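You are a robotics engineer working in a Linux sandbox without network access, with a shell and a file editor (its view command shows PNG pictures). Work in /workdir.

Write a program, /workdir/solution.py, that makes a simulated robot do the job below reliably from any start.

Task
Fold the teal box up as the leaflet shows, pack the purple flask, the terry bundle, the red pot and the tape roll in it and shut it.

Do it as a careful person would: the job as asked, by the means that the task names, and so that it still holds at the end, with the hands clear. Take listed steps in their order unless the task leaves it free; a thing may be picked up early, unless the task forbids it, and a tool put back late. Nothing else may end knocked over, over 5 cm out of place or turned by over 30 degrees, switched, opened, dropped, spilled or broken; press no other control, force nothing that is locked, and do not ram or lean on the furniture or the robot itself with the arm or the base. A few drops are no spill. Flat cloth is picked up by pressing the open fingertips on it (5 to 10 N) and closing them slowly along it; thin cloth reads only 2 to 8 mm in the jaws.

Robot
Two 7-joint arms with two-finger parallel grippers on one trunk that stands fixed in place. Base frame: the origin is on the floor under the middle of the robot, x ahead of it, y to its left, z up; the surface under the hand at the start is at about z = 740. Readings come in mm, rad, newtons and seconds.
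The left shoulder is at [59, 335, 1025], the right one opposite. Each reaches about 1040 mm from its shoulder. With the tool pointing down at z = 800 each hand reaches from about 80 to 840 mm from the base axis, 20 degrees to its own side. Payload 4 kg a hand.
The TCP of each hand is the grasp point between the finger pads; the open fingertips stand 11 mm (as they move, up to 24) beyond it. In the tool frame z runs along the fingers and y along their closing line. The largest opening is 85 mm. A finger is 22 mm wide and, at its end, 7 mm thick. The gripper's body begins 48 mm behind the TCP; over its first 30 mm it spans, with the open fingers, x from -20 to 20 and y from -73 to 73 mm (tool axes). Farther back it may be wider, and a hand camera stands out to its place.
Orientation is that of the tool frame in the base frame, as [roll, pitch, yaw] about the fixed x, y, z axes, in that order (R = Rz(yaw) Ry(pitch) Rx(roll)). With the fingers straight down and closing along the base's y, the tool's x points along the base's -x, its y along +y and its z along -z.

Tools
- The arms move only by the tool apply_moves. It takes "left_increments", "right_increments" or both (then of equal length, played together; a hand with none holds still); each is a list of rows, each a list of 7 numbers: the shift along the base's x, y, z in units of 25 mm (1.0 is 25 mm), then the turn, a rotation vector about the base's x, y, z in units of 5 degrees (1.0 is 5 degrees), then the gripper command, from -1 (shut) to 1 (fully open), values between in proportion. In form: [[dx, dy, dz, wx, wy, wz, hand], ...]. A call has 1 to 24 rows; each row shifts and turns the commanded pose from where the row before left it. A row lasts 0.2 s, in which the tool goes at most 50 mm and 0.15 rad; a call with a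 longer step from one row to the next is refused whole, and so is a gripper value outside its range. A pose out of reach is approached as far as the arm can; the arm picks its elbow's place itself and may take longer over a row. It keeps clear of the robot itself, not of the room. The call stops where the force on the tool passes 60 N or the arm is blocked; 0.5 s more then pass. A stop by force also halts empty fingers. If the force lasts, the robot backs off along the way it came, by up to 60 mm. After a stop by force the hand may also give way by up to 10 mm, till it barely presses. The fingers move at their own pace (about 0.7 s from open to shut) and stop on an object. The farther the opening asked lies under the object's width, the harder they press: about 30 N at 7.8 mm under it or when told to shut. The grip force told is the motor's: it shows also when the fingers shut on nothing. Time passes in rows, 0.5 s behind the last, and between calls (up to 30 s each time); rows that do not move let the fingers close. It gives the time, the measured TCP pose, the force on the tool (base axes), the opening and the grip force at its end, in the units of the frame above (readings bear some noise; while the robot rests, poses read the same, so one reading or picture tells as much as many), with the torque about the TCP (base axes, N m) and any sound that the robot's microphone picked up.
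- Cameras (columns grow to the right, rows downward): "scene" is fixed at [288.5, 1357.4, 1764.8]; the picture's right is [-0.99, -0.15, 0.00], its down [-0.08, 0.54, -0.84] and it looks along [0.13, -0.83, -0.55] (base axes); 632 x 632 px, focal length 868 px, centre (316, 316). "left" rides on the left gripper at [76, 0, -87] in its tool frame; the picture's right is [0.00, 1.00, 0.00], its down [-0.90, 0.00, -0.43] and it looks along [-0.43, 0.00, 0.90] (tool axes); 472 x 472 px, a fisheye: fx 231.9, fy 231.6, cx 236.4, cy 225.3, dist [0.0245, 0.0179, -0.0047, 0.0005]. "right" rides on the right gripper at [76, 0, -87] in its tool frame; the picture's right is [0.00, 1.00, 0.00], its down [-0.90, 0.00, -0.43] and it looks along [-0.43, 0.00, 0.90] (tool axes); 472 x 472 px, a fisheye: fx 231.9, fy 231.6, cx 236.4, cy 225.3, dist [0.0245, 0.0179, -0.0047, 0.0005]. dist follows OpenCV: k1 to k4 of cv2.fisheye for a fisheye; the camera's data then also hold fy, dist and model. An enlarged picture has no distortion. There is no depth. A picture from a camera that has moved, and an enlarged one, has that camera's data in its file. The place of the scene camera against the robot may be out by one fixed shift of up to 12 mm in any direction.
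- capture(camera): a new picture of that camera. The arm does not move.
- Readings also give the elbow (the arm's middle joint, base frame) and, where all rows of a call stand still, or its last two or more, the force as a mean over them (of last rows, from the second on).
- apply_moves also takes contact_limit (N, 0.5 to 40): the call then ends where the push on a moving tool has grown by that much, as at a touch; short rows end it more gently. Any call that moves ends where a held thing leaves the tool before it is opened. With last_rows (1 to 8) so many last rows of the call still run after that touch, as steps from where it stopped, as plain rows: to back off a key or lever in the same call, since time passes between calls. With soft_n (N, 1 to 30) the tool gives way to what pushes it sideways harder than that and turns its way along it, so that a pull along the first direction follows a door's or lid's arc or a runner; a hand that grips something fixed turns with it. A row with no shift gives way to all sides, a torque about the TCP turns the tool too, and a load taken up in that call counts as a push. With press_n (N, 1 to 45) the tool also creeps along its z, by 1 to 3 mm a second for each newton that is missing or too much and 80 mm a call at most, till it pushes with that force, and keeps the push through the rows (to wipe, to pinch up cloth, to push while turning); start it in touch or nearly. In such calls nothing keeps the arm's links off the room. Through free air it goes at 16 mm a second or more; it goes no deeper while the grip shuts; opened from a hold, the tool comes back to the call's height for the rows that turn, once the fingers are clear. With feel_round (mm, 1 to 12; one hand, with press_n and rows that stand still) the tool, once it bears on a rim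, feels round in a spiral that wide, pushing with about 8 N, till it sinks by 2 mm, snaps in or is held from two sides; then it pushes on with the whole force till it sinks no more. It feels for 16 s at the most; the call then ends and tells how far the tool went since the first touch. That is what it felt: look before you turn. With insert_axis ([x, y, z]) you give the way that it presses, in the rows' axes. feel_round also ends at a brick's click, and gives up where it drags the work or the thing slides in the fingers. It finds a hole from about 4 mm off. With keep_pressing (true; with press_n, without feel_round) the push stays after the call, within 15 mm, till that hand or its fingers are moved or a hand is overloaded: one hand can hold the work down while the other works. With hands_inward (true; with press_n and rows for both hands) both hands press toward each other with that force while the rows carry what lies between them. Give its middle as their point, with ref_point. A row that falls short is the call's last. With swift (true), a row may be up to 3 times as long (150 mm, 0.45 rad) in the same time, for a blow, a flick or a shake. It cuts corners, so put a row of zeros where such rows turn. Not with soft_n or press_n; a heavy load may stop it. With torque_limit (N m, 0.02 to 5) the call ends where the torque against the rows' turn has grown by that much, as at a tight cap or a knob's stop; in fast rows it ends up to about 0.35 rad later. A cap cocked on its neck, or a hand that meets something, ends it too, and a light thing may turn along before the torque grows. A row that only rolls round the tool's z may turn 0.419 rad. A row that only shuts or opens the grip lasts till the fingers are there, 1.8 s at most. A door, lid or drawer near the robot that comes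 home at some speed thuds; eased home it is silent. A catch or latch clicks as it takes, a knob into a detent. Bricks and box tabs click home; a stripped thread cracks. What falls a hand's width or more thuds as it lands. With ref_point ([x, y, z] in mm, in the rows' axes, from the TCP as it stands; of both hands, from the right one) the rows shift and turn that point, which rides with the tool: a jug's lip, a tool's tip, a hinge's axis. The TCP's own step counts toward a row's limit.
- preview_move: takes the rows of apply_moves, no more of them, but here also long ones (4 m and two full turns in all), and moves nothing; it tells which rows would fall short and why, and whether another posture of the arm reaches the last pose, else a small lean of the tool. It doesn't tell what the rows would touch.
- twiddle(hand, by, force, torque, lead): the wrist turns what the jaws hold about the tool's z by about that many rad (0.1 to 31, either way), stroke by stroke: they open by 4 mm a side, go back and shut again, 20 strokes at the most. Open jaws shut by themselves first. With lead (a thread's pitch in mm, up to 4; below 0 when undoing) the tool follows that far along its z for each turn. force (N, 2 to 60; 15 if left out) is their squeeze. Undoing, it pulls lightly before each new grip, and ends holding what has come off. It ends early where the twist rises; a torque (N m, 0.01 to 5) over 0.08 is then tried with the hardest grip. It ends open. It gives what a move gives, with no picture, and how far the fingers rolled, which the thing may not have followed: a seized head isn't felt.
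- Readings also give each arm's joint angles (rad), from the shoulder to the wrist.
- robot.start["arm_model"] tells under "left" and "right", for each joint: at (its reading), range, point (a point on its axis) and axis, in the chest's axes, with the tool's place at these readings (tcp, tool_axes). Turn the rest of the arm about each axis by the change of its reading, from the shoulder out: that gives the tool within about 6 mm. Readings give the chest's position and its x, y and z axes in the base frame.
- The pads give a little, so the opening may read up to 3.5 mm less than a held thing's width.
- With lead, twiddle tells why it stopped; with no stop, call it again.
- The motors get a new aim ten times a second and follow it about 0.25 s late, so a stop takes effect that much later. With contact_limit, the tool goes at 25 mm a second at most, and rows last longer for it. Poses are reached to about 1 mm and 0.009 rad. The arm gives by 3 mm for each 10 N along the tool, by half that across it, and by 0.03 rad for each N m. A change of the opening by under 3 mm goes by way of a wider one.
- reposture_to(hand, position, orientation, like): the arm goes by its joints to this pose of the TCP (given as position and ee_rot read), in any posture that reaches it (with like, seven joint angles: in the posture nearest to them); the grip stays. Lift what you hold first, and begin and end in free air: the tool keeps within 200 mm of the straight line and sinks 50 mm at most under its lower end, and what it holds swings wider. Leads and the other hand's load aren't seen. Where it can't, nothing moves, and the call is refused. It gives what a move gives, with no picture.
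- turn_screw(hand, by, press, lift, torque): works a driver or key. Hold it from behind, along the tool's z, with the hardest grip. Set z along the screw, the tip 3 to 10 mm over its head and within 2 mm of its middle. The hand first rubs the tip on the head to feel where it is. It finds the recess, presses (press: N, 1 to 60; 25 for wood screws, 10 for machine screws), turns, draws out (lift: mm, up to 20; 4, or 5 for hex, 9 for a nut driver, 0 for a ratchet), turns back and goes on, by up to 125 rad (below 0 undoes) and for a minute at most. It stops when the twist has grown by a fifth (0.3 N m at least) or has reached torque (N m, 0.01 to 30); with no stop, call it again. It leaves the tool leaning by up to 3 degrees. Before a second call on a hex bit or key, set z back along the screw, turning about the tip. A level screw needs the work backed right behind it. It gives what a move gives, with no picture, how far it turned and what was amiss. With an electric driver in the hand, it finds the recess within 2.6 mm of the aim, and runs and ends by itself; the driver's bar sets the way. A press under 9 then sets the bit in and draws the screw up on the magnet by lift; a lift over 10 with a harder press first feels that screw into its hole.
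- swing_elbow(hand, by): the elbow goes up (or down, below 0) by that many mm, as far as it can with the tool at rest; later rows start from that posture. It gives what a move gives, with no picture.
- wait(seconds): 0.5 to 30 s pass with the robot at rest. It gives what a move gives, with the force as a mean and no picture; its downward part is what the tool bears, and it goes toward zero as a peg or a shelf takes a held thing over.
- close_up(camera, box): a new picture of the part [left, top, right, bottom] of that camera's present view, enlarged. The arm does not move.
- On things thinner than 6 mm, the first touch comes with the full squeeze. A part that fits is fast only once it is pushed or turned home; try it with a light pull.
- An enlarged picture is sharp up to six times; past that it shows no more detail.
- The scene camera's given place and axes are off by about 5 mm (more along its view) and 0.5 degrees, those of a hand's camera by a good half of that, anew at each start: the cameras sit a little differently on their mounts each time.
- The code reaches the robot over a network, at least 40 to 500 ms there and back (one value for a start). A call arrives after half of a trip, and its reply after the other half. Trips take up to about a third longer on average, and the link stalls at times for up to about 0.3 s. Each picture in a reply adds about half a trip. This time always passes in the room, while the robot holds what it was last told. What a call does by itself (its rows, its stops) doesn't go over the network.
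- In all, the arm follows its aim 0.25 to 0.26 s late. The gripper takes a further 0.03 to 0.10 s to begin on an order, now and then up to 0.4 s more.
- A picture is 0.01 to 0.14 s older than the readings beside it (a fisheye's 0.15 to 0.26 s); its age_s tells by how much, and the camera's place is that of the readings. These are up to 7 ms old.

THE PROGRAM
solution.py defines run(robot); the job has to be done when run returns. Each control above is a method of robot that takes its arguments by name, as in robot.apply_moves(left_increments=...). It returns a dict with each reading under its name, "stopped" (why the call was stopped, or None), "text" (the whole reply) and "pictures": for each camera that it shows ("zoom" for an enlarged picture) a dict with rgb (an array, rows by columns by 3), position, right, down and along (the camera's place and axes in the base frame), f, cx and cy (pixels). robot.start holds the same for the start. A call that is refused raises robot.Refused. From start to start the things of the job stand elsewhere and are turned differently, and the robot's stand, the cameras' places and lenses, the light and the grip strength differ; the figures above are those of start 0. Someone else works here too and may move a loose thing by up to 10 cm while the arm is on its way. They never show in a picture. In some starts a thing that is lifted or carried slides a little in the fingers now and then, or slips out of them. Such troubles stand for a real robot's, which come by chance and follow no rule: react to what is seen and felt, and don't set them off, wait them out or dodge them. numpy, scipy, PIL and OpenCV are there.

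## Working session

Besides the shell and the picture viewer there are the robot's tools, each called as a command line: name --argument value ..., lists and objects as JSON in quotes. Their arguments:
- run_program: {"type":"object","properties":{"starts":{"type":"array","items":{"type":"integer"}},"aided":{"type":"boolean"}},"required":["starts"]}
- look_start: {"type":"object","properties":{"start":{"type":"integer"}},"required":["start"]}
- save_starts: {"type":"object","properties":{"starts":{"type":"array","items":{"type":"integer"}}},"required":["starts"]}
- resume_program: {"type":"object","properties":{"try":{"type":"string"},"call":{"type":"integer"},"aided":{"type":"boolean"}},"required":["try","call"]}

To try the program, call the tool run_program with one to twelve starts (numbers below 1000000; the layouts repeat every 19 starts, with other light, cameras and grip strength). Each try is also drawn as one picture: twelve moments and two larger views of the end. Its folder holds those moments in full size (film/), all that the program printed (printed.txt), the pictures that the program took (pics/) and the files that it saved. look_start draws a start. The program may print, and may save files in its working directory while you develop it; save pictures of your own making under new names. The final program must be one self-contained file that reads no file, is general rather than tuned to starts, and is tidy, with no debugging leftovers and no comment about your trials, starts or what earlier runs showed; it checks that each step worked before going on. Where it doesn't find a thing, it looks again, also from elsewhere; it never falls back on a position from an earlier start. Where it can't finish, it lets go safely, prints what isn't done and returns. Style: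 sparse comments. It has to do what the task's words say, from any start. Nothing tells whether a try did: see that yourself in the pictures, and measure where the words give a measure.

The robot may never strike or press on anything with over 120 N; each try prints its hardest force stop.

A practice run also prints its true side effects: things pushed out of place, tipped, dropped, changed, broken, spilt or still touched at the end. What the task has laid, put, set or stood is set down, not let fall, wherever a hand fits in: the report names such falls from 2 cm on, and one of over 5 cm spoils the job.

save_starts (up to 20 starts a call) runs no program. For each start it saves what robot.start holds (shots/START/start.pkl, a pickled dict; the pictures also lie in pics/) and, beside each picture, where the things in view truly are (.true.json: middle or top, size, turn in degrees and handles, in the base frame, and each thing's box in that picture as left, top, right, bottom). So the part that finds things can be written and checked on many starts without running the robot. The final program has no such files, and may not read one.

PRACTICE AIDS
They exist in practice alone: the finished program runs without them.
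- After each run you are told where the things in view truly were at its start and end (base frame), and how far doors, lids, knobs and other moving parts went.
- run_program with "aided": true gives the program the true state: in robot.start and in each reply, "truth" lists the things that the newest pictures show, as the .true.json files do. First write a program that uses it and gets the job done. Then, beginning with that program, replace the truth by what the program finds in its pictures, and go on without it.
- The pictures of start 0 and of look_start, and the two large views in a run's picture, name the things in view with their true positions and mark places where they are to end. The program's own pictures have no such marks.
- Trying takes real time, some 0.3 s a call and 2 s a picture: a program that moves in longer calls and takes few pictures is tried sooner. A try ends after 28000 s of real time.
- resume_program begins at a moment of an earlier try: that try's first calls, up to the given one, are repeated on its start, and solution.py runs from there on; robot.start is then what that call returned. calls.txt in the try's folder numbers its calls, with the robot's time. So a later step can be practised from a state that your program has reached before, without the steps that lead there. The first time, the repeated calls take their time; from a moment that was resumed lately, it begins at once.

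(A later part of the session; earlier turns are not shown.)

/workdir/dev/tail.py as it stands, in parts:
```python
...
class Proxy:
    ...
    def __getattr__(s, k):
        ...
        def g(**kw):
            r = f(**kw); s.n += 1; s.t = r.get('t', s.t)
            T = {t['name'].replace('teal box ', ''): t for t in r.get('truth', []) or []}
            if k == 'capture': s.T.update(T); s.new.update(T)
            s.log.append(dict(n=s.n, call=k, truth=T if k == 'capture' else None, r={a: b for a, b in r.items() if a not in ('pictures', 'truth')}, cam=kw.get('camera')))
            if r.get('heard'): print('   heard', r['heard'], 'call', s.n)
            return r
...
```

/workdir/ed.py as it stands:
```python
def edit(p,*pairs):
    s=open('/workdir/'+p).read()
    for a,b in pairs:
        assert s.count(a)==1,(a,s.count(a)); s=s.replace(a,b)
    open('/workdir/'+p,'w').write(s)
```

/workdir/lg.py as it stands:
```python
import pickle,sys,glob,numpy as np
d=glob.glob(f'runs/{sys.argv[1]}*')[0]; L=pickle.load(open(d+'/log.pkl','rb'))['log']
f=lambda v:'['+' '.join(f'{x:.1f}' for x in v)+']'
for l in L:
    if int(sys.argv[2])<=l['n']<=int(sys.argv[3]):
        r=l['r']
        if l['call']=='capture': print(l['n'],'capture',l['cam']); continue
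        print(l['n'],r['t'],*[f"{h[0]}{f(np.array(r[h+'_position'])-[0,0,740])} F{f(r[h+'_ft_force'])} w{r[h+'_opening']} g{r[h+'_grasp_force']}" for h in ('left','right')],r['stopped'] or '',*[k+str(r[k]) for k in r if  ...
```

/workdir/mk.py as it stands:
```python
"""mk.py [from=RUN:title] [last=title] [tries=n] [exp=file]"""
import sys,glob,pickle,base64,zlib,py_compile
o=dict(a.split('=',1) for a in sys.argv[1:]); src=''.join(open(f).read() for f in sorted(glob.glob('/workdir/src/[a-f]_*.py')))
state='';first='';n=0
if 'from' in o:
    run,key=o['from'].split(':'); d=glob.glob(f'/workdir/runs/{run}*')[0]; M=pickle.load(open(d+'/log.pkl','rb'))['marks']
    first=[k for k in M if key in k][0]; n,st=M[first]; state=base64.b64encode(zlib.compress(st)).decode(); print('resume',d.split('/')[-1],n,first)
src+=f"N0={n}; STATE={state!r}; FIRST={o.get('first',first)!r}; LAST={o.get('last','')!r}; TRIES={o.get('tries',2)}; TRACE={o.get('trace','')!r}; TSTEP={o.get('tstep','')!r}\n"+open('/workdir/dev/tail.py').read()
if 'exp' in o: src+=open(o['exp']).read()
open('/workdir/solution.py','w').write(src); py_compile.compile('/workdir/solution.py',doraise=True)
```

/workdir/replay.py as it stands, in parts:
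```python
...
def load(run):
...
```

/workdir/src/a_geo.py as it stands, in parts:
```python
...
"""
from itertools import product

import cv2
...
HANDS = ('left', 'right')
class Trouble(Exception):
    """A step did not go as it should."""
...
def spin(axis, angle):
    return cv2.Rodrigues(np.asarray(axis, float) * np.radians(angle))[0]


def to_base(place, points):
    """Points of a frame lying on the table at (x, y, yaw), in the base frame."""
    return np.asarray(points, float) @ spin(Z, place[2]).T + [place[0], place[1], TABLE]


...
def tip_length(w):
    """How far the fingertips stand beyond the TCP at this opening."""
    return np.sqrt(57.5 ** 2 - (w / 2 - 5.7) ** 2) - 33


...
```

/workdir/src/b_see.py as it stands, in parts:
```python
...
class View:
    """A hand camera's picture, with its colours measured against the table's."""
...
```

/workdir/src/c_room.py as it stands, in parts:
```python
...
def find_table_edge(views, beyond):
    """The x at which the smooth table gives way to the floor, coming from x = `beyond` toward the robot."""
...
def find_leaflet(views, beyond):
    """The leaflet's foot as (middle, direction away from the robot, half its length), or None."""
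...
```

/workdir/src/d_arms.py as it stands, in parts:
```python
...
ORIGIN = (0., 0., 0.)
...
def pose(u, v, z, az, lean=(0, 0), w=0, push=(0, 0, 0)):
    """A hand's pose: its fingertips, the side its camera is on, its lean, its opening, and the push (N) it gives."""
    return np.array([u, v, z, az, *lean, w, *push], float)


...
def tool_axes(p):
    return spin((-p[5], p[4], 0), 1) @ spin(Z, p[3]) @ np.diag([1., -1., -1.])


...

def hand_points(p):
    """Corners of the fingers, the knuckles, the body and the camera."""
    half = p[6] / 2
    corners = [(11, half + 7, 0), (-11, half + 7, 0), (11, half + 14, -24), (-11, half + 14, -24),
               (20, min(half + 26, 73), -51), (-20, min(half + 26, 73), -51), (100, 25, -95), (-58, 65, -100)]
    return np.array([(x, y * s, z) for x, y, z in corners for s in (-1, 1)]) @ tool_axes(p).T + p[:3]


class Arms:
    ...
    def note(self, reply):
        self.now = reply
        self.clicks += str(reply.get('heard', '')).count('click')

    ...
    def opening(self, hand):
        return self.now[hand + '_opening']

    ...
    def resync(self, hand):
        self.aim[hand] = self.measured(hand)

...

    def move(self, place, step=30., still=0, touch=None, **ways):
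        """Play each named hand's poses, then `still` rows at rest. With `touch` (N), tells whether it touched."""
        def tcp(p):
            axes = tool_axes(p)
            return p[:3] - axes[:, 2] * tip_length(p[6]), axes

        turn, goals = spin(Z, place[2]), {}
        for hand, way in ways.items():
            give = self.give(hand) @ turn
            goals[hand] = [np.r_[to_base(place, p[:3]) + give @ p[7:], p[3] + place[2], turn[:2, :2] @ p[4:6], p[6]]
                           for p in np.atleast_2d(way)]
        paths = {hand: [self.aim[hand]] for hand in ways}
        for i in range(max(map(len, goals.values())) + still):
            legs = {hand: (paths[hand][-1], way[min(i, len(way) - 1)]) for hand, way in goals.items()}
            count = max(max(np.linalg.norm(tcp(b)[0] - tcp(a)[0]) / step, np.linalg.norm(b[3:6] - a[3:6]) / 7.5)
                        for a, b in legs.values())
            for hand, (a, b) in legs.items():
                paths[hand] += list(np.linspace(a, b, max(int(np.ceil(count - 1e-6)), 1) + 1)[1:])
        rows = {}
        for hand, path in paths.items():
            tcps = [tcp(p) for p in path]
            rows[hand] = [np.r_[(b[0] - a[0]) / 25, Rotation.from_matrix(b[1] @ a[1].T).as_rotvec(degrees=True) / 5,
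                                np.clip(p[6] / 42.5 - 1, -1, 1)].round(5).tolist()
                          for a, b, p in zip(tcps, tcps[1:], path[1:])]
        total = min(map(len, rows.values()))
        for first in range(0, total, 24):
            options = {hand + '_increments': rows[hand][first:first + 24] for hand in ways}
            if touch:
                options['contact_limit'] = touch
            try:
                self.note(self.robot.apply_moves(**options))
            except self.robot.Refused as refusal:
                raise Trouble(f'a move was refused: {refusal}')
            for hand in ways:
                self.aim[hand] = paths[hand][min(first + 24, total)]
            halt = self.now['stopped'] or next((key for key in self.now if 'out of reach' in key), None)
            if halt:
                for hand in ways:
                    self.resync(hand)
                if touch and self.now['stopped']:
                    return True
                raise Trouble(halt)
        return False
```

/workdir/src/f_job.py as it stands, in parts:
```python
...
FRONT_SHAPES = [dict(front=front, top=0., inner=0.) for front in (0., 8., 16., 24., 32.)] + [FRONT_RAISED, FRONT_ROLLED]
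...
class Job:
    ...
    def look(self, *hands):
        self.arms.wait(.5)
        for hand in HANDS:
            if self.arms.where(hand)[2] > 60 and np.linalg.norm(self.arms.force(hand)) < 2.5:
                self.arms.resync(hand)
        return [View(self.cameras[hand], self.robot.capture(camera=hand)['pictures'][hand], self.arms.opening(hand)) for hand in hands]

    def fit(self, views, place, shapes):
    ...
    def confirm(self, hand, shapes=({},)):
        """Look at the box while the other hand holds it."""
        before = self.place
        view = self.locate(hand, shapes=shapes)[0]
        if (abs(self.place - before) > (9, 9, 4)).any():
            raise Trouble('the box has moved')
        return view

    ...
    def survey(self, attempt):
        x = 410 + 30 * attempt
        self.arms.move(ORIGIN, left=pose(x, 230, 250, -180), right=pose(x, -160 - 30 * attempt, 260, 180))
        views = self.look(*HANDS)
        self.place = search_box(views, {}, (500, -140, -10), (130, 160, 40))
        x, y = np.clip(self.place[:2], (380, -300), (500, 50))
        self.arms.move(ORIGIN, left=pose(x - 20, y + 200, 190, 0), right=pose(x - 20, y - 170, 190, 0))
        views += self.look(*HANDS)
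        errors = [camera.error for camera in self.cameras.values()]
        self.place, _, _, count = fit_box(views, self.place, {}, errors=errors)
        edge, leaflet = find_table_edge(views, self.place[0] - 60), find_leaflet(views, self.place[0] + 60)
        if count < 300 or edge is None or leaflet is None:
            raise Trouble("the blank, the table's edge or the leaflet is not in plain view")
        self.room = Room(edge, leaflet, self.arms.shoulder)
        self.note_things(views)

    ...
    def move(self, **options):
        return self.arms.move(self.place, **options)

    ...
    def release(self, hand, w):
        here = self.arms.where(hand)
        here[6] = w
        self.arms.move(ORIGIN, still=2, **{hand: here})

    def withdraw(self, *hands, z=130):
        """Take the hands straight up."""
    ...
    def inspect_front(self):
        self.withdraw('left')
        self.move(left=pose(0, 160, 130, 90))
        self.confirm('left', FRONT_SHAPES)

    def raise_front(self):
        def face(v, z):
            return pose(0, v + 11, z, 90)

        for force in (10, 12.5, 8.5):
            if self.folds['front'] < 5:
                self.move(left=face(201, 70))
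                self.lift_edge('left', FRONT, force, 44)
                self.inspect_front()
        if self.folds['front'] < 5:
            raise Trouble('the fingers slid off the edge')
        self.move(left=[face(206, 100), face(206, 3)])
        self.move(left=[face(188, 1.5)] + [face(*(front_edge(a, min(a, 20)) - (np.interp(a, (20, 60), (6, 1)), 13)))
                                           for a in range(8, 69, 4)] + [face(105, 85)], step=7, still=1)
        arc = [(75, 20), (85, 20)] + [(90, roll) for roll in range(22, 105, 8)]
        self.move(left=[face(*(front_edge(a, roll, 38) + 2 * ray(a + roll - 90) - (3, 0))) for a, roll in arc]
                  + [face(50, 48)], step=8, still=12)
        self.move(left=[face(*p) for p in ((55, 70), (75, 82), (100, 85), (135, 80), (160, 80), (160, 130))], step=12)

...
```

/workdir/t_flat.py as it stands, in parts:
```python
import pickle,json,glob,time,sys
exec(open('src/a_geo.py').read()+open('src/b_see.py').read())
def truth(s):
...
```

```bash
cd /workdir; ls -l --time-style=full-iso runs/041*/log.pkl runs/041*/solution.py | cut -c38-; python3 lg.py 041_start22 156 172 | cut -c1-170; echo; python3 lg.py 041_start32 171 190 | cut -c1-170; echo;  python3 lg.py 041_start28 162 172 | cut -c1-170; echo; python3 lg.py 041_start20 166 182 | cut -c1-170
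```

```text
12-22 08:29:14.238143949 +0000 runs/041_start20/log.pkl
12-22 08:13:09.809731138 +0000 runs/041_start20/solution.py
12-22 08:22:20.737442860 +0000 runs/041_start22/log.pkl
12-22 08:13:09.672212966 +0000 runs/041_start22/solution.py
12-22 08:23:17.178622426 +0000 runs/041_start25/log.pkl
12-22 08:13:36.330815587 +0000 runs/041_start25/solution.py
12-22 08:22:37.228844837 +0000 runs/041_start28/log.pkl
12-22 08:13:09.295026699 +0000 runs/041_start28/solution.py
12-22 08:23:36.612507018 +0000 runs/041_start32/log.pkl
12-22 08:13:04.786844697 +0000 runs/041_start32/solution.py
156 capture left
157 391.4 l[514.2 -37.9 87.3] F[-0.1 0.6 0.1] w40.2 g0.1 r[473.2 -234.6 28.3] F[0.0 -2.5 35.7] w0.0 g28.9 
158 396.1 l[518.8 -138.8 63.2] F[0.9 1.0 3.6] w70.3 g0.1 r[473.2 -234.6 28.3] F[0.6 -2.2 35.4] w0.0 g29.0 
159 399.0 l[520.8 -152.5 43.5] F[0.9 -1.5 2.6] w35.9 g1.6 r[474.4 -235.3 29.2] F[-0.6 0.0 2.9] w0.0 g28.9 stopped in row 8 (left hand): the held thing left the tool; the 
160 400.5 l[520.2 -151.0 40.4] F[0.2 0.0 0.9] w50.2 g0.6 r[474.4 -235.0 29.1] F[1.2 -0.9 3.7] w0.0 g29.0 
161 402.1 l[520.4 -151.1 40.3] F[0.4 -1.3 2.1] w50.2 g0.0 r[480.5 -234.3 59.9] F[0.4 -0.3 -0.3] w0.0 g31.5 
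162 404.5 l[521.0 -149.9 149.3] F[0.7 0.1 0.1] w49.4 g0.0 r[478.8 -234.9 167.9] F[0.1 -0.8 0.8] w0.0 g31.4 
163 410.0 l[470.2 41.3 184.2] F[0.3 0.0 0.4] w0.1 g30.6 r[478.9 -520.3 210.9] F[1.3 0.0 -0.1] w0.0 g31.7 
164 413.7 l[470.1 41.4 184.3] F[0.5 -0.2 0.5] w0.1 g29.4 r[477.2 -236.4 48.2] F[-0.5 0.0 0.6] w0.0 g31.6 
165 416.0 l[470.0 41.4 184.3] F[-0.1 0.4 0.3] w0.1 g29.2 r[473.3 -237.1 28.9] F[0.7 -0.1 4.4] w0.0 g29.2 
166 417.4 l[470.1 41.4 184.3] F[0.4 0.7 -0.6] w0.1 g29.7 r[478.6 -237.4 59.1] F[-0.2 0.9 -0.2] w0.0 g31.5 
167 419.1 l[470.1 41.4 184.2] F[-0.1 0.0 0.8] w0.1 g30.1 r[477.4 -238.6 168.8] F[0.5 1.2 -0.4] w0.0 g31.5 
168 422.1 l[470.1 41.3 184.3] F[-0.1 0.1 -0.6] w0.1 g30.7 r[478.0 -521.8 212.1] F[-0.3 0.0 -0.5] w0.0 g31.4 
169 425.8 l[470.1 41.4 184.3] F[0.0 -0.2 -0.3] w0.1 g29.8 r[476.0 -237.5 49.7] F[-0.3 0.2 0.4] w0.0 g31.1 
170 428.1 l[470.0 41.4 184.3] F[0.4 0.3 -1.0] w0.1 g30.3 r[473.2 -238.4 28.9] F[1.1 -0.5 2.8] w0.0 g29.0 
171 429.6 l[470.1 41.4 184.3] F[-0.2 0.3 -0.1] w0.1 g30.2 r[478.4 -239.6 59.6] F[-0.2 1.0 -0.2] w0.0 g31.2 
172 431.5 l[470.1 41.4 184.2] F[0.4 0.1 0.2] w0.1 g30.0 r[478.4 -240.6 168.7] F[-0.8 -0.3 -0.5] w0.0 g31.4 

171 capture left
172 419.1 l[521.4 5.2 86.6] F[-0.2 0.3 -0.1] w39.8 g0.1 r[449.9 -184.2 28.6] F[-0.5 -0.7 34.5] w0.4 g31.1 
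173 423.9 l[509.9 -94.7 63.6] F[1.2 0.5 2.3] w70.4 g0.8 r[449.9 -184.2 28.6] F[-0.9 -0.7 32.5] w0.4 g30.7 
174 426.4 l[510.8 -110.0 42.3] F[0.4 -0.4 6.0] w32.1 g1.7 r[449.9 -184.2 28.6] F[-0.4 -0.6 32.9] w0.4 g31.3 
175 428.8 l[510.6 -105.0 37.5] F[0.2 1.3 0.4] w23.5 g3.2 r[449.4 -184.9 29.3] F[-1.5 -1.5 3.1] w0.4 g31.3 stopped in row 3 (left hand): the held thing left the tool; the 
176 430.3 l[510.3 -106.0 37.3] F[0.5 -1.2 1.8] w37.5 g0.6 r[449.8 -184.5 29.3] F[0.0 -1.2 1.8] w0.4 g31.0 
177 431.9 l[510.5 -105.7 37.0] F[0.4 -0.5 1.5] w37.5 g0.6 r[453.1 -184.3 60.4] F[0.4 0.9 0.0] w0.4 g32.8 
178 433.6 l[511.2 -106.8 153.4] F[0.6 0.3 -1.3] w37.9 g2.0 r[452.8 -183.8 169.1] F[-0.6 0.8 -0.2] w0.4 g32.9 
179 439.1 l[454.4 50.3 184.0] F[-1.0 -0.3 0.4] w19.4 g35.7 r[457.2 -468.8 210.9] F[-0.1 0.8 0.0] w0.4 g32.7 
180 443.0 l[453.7 49.9 184.0] F[-0.8 -0.4 -0.2] w18.7 g33.9 r[454.3 -184.6 48.5] F[0.0 -0.3 -0.1] w0.4 g32.7 
181 445.4 l[453.7 49.9 184.0] F[0.1 0.3 -0.1] w18.3 g33.8 r[449.6 -186.2 29.0] F[0.1 0.2 0.4] w0.4 g32.7 
182 446.9 l[454.6 48.9 182.6] F[-0.8 -0.4 -0.1] w32.7 g1.9 r[449.7 -186.2 29.1] F[0.1 0.4 -0.4] w0.4 g32.5 
183 448.4 l[454.6 48.9 182.7] F[-0.3 -0.2 0.3] w32.6 g2.1 r[452.0 -188.0 60.6] F[-0.1 -0.4 -0.2] w0.4 g32.9 
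184 450.1 l[454.6 48.9 182.6] F[-0.3 -1.1 -1.6] w32.9 g1.4 r[451.8 -187.7 167.6] F[0.4 0.1 -0.2] w0.4 g33.1 
185 453.3 l[452.4 48.9 184.1] F[0.3 0.2 0.0] w13.3 g40.7 r[455.3 -468.1 211.2] F[0.3 -1.8 1.0] w0.4 g33.2 
186 457.0 l[452.8 49.6 183.8] F[-1.1 -0.3 -0.1] w13.3 g40.9 r[454.3 -185.1 50.9] F[-0.3 0.1 -0.1] w0.4 g33.2 
187 459.4 l[452.8 49.6 183.6] F[-0.5 -0.3 -0.1] w13.3 g40.8 r[449.9 -187.3 28.8] F[-1.0 0.7 0.0] w0.4 g32.8 
188 460.9 l[453.0 48.5 182.3] F[-0.7 0.4 0.4] w27.5 g0.1 r[449.8 -187.2 28.8] F[0.5 -0.4 -0.4] w0.4 g32.2 
189 462.4 l[453.0 48.5 182.3] F[0.7 0.7 -0.4] w27.5 g0.1 r[454.1 -188.7 61.0] F[-0.1 0.4 0.2] w0.4 g32.8 
190 464.1 l[453.1 48.4 182.3] F[-0.7 0.0 0.4] w27.5 g0.1 r[451.6 -187.5 170.4] F[-0.4 0.1 0.0] w0.4 g33.1 

162 capture left
163 386.9 l[518.6 51.3 88.0] F[0.5 -0.1 0.1] w40.4 g0.1 r[460.4 -138.7 28.3] F[0.9 -0.3 35.7] w0.2 g27.6 
164 391.6 l[514.4 -49.2 63.7] F[0.4 1.4 3.8] w71.5 g0.9 r[460.4 -138.7 28.3] F[0.5 -0.5 36.9] w0.2 g27.5 
165 394.1 l[516.0 -62.0 42.4] F[0.4 2.0 5.3] w31.0 g3.3 r[460.4 -138.7 28.3] F[1.8 -0.2 36.5] w0.2 g28.1 
166 395.4 l[515.3 -59.5 41.6] F[-0.2 -0.7 0.8] w27.2 g2.3 r[459.8 -138.8 29.4] F[-0.4 -0.9 0.9] w0.2 g28.0 stopped in row 3 (left hand): the held thing left the tool; the
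167 396.8 l[516.0 -59.1 40.2] F[0.6 -0.9 1.0] w41.8 g0.8 r[460.0 -138.6 29.1] F[-0.2 -0.6 3.2] w0.2 g28.2 
168 398.3 l[515.7 -58.9 40.1] F[0.6 -0.7 1.6] w41.8 g0.0 r[463.8 -134.2 61.1] F[0.2 0.3 0.0] w0.2 g27.4 
169 399.9 l[517.6 -57.2 151.9] F[0.1 -1.0 -0.5] w42.2 g1.8 r[464.6 -136.0 167.8] F[0.8 -0.5 0.8] w0.2 g27.8 
170 405.4 l[462.0 93.7 182.7] F[0.1 0.5 -0.5] w0.2 g30.5 r[465.9 -422.8 211.6] F[0.1 -0.6 0.5] w0.2 g27.5 
171 409.1 l[462.2 93.8 183.1] F[0.5 0.6 0.1] w0.2 g30.8 r[465.2 -138.4 49.2] F[0.6 -1.2 0.4] w0.2 g27.9 
172 411.3 l[462.2 93.9 183.0] F[0.5 -0.4 0.0] w0.2 g30.8 r[461.2 -140.7 29.0] F[1.0 0.5 6.4] w0.2 g27.5 

166 capture left
167 355.2 l[498.3 -33.8 86.0] F[-0.2 1.1 0.7] w39.7 g0.0 r[469.2 -235.2 28.3] F[0.2 -0.1 36.7] w0.0 g21.6 
168 359.7 l[509.2 -133.7 64.2] F[0.2 1.6 2.7] w71.3 g1.0 r[469.2 -235.2 28.3] F[0.2 -0.3 37.6] w0.0 g22.5 
169 361.9 l[512.8 -149.5 41.5] F[-1.2 1.2 4.7] w32.6 g2.3 r[469.2 -235.2 28.3] F[0.7 -0.9 37.8] w0.0 g22.3 
170 363.6 l[512.5 -145.1 38.6] F[1.0 -0.9 2.0] w25.4 g0.0 r[469.2 -235.2 28.3] F[-0.3 -0.8 37.9] w0.0 g22.4 
171 366.0 l[508.8 -136.2 39.1] F[3.1 -5.0 -14.9] w9.5 g23.1 r[468.2 -234.1 28.2] F[-1.1 0.0 38.2] w0.0 g22.3 
172 366.9 l[508.8 -136.2 39.1] F[-2.5 0.0 2.3] w9.6 g23.6 r[468.1 -234.1 28.2] F[-0.8 0.6 37.4] w0.0 g21.9 
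173 368.1 l[510.1 -136.6 39.3] F[-0.2 -0.6 3.4] w9.6 g23.5 r[466.9 -234.7 42.4] F[-0.4 0.7 0.1] w0.0 g25.5 
174 369.3 l[510.2 -136.6 39.3] F[-2.1 0.7 4.9] w9.6 g22.8 r[466.3 -233.8 122.6] F[-0.1 0.9 -0.5] w0.0 g26.0 
175 371.2 l[510.4 -136.6 39.3] F[-0.4 0.6 3.2] w9.3 g23.0 r[400.4 -152.5 122.6] F[0.9 0.2 -0.2] w0.0 g26.0 
176 372.4 l[510.6 -136.8 39.3] F[-0.5 0.8 4.4] w9.3 g22.8 r[399.2 -152.9 84.8] F[0.6 -0.8 -0.3] w0.0 g25.5 
177 374.4 l[510.5 -136.5 38.3] F[0.2 0.5 3.9] w9.5 g23.3 r[398.9 -153.2 78.1] F[1.6 0.7 27.1] w0.0 g22.1 
178 375.6 l[510.5 -136.7 38.1] F[-2.2 0.4 3.0] w9.5 g23.4 r[399.0 -153.4 77.9] F[1.8 0.1 26.1] w0.0 g21.6 
179 377.5 l[510.9 -136.7 36.0] F[0.6 -1.0 -3.2] w9.5 g1.6 r[399.1 -153.4 76.8] F[1.9 -0.4 25.9] w0.0 g22.3  heardclick, click
180 378.4 l[511.3 -136.7 37.0] F[-0.1 0.0 -0.1] w9.5 g2.0 r[398.1 -152.4 90.7] F[-0.2 -0.5 0.0] w0.0 g25.7 
181 379.5 l[511.2 -136.5 36.5] F[-0.3 -0.7 -0.3] w9.5 g1.6 r[398.8 -154.0 134.4] F[0.7 -0.8 -0.3] w0.0 g25.5 
182 381.1 l[511.3 -136.8 36.8] F[0.0 0.0 -0.9] w9.5 g1.6 r[408.6 -235.0 133.6] F[0.0 -0.7 0.4] w0.0 g25.8 
```

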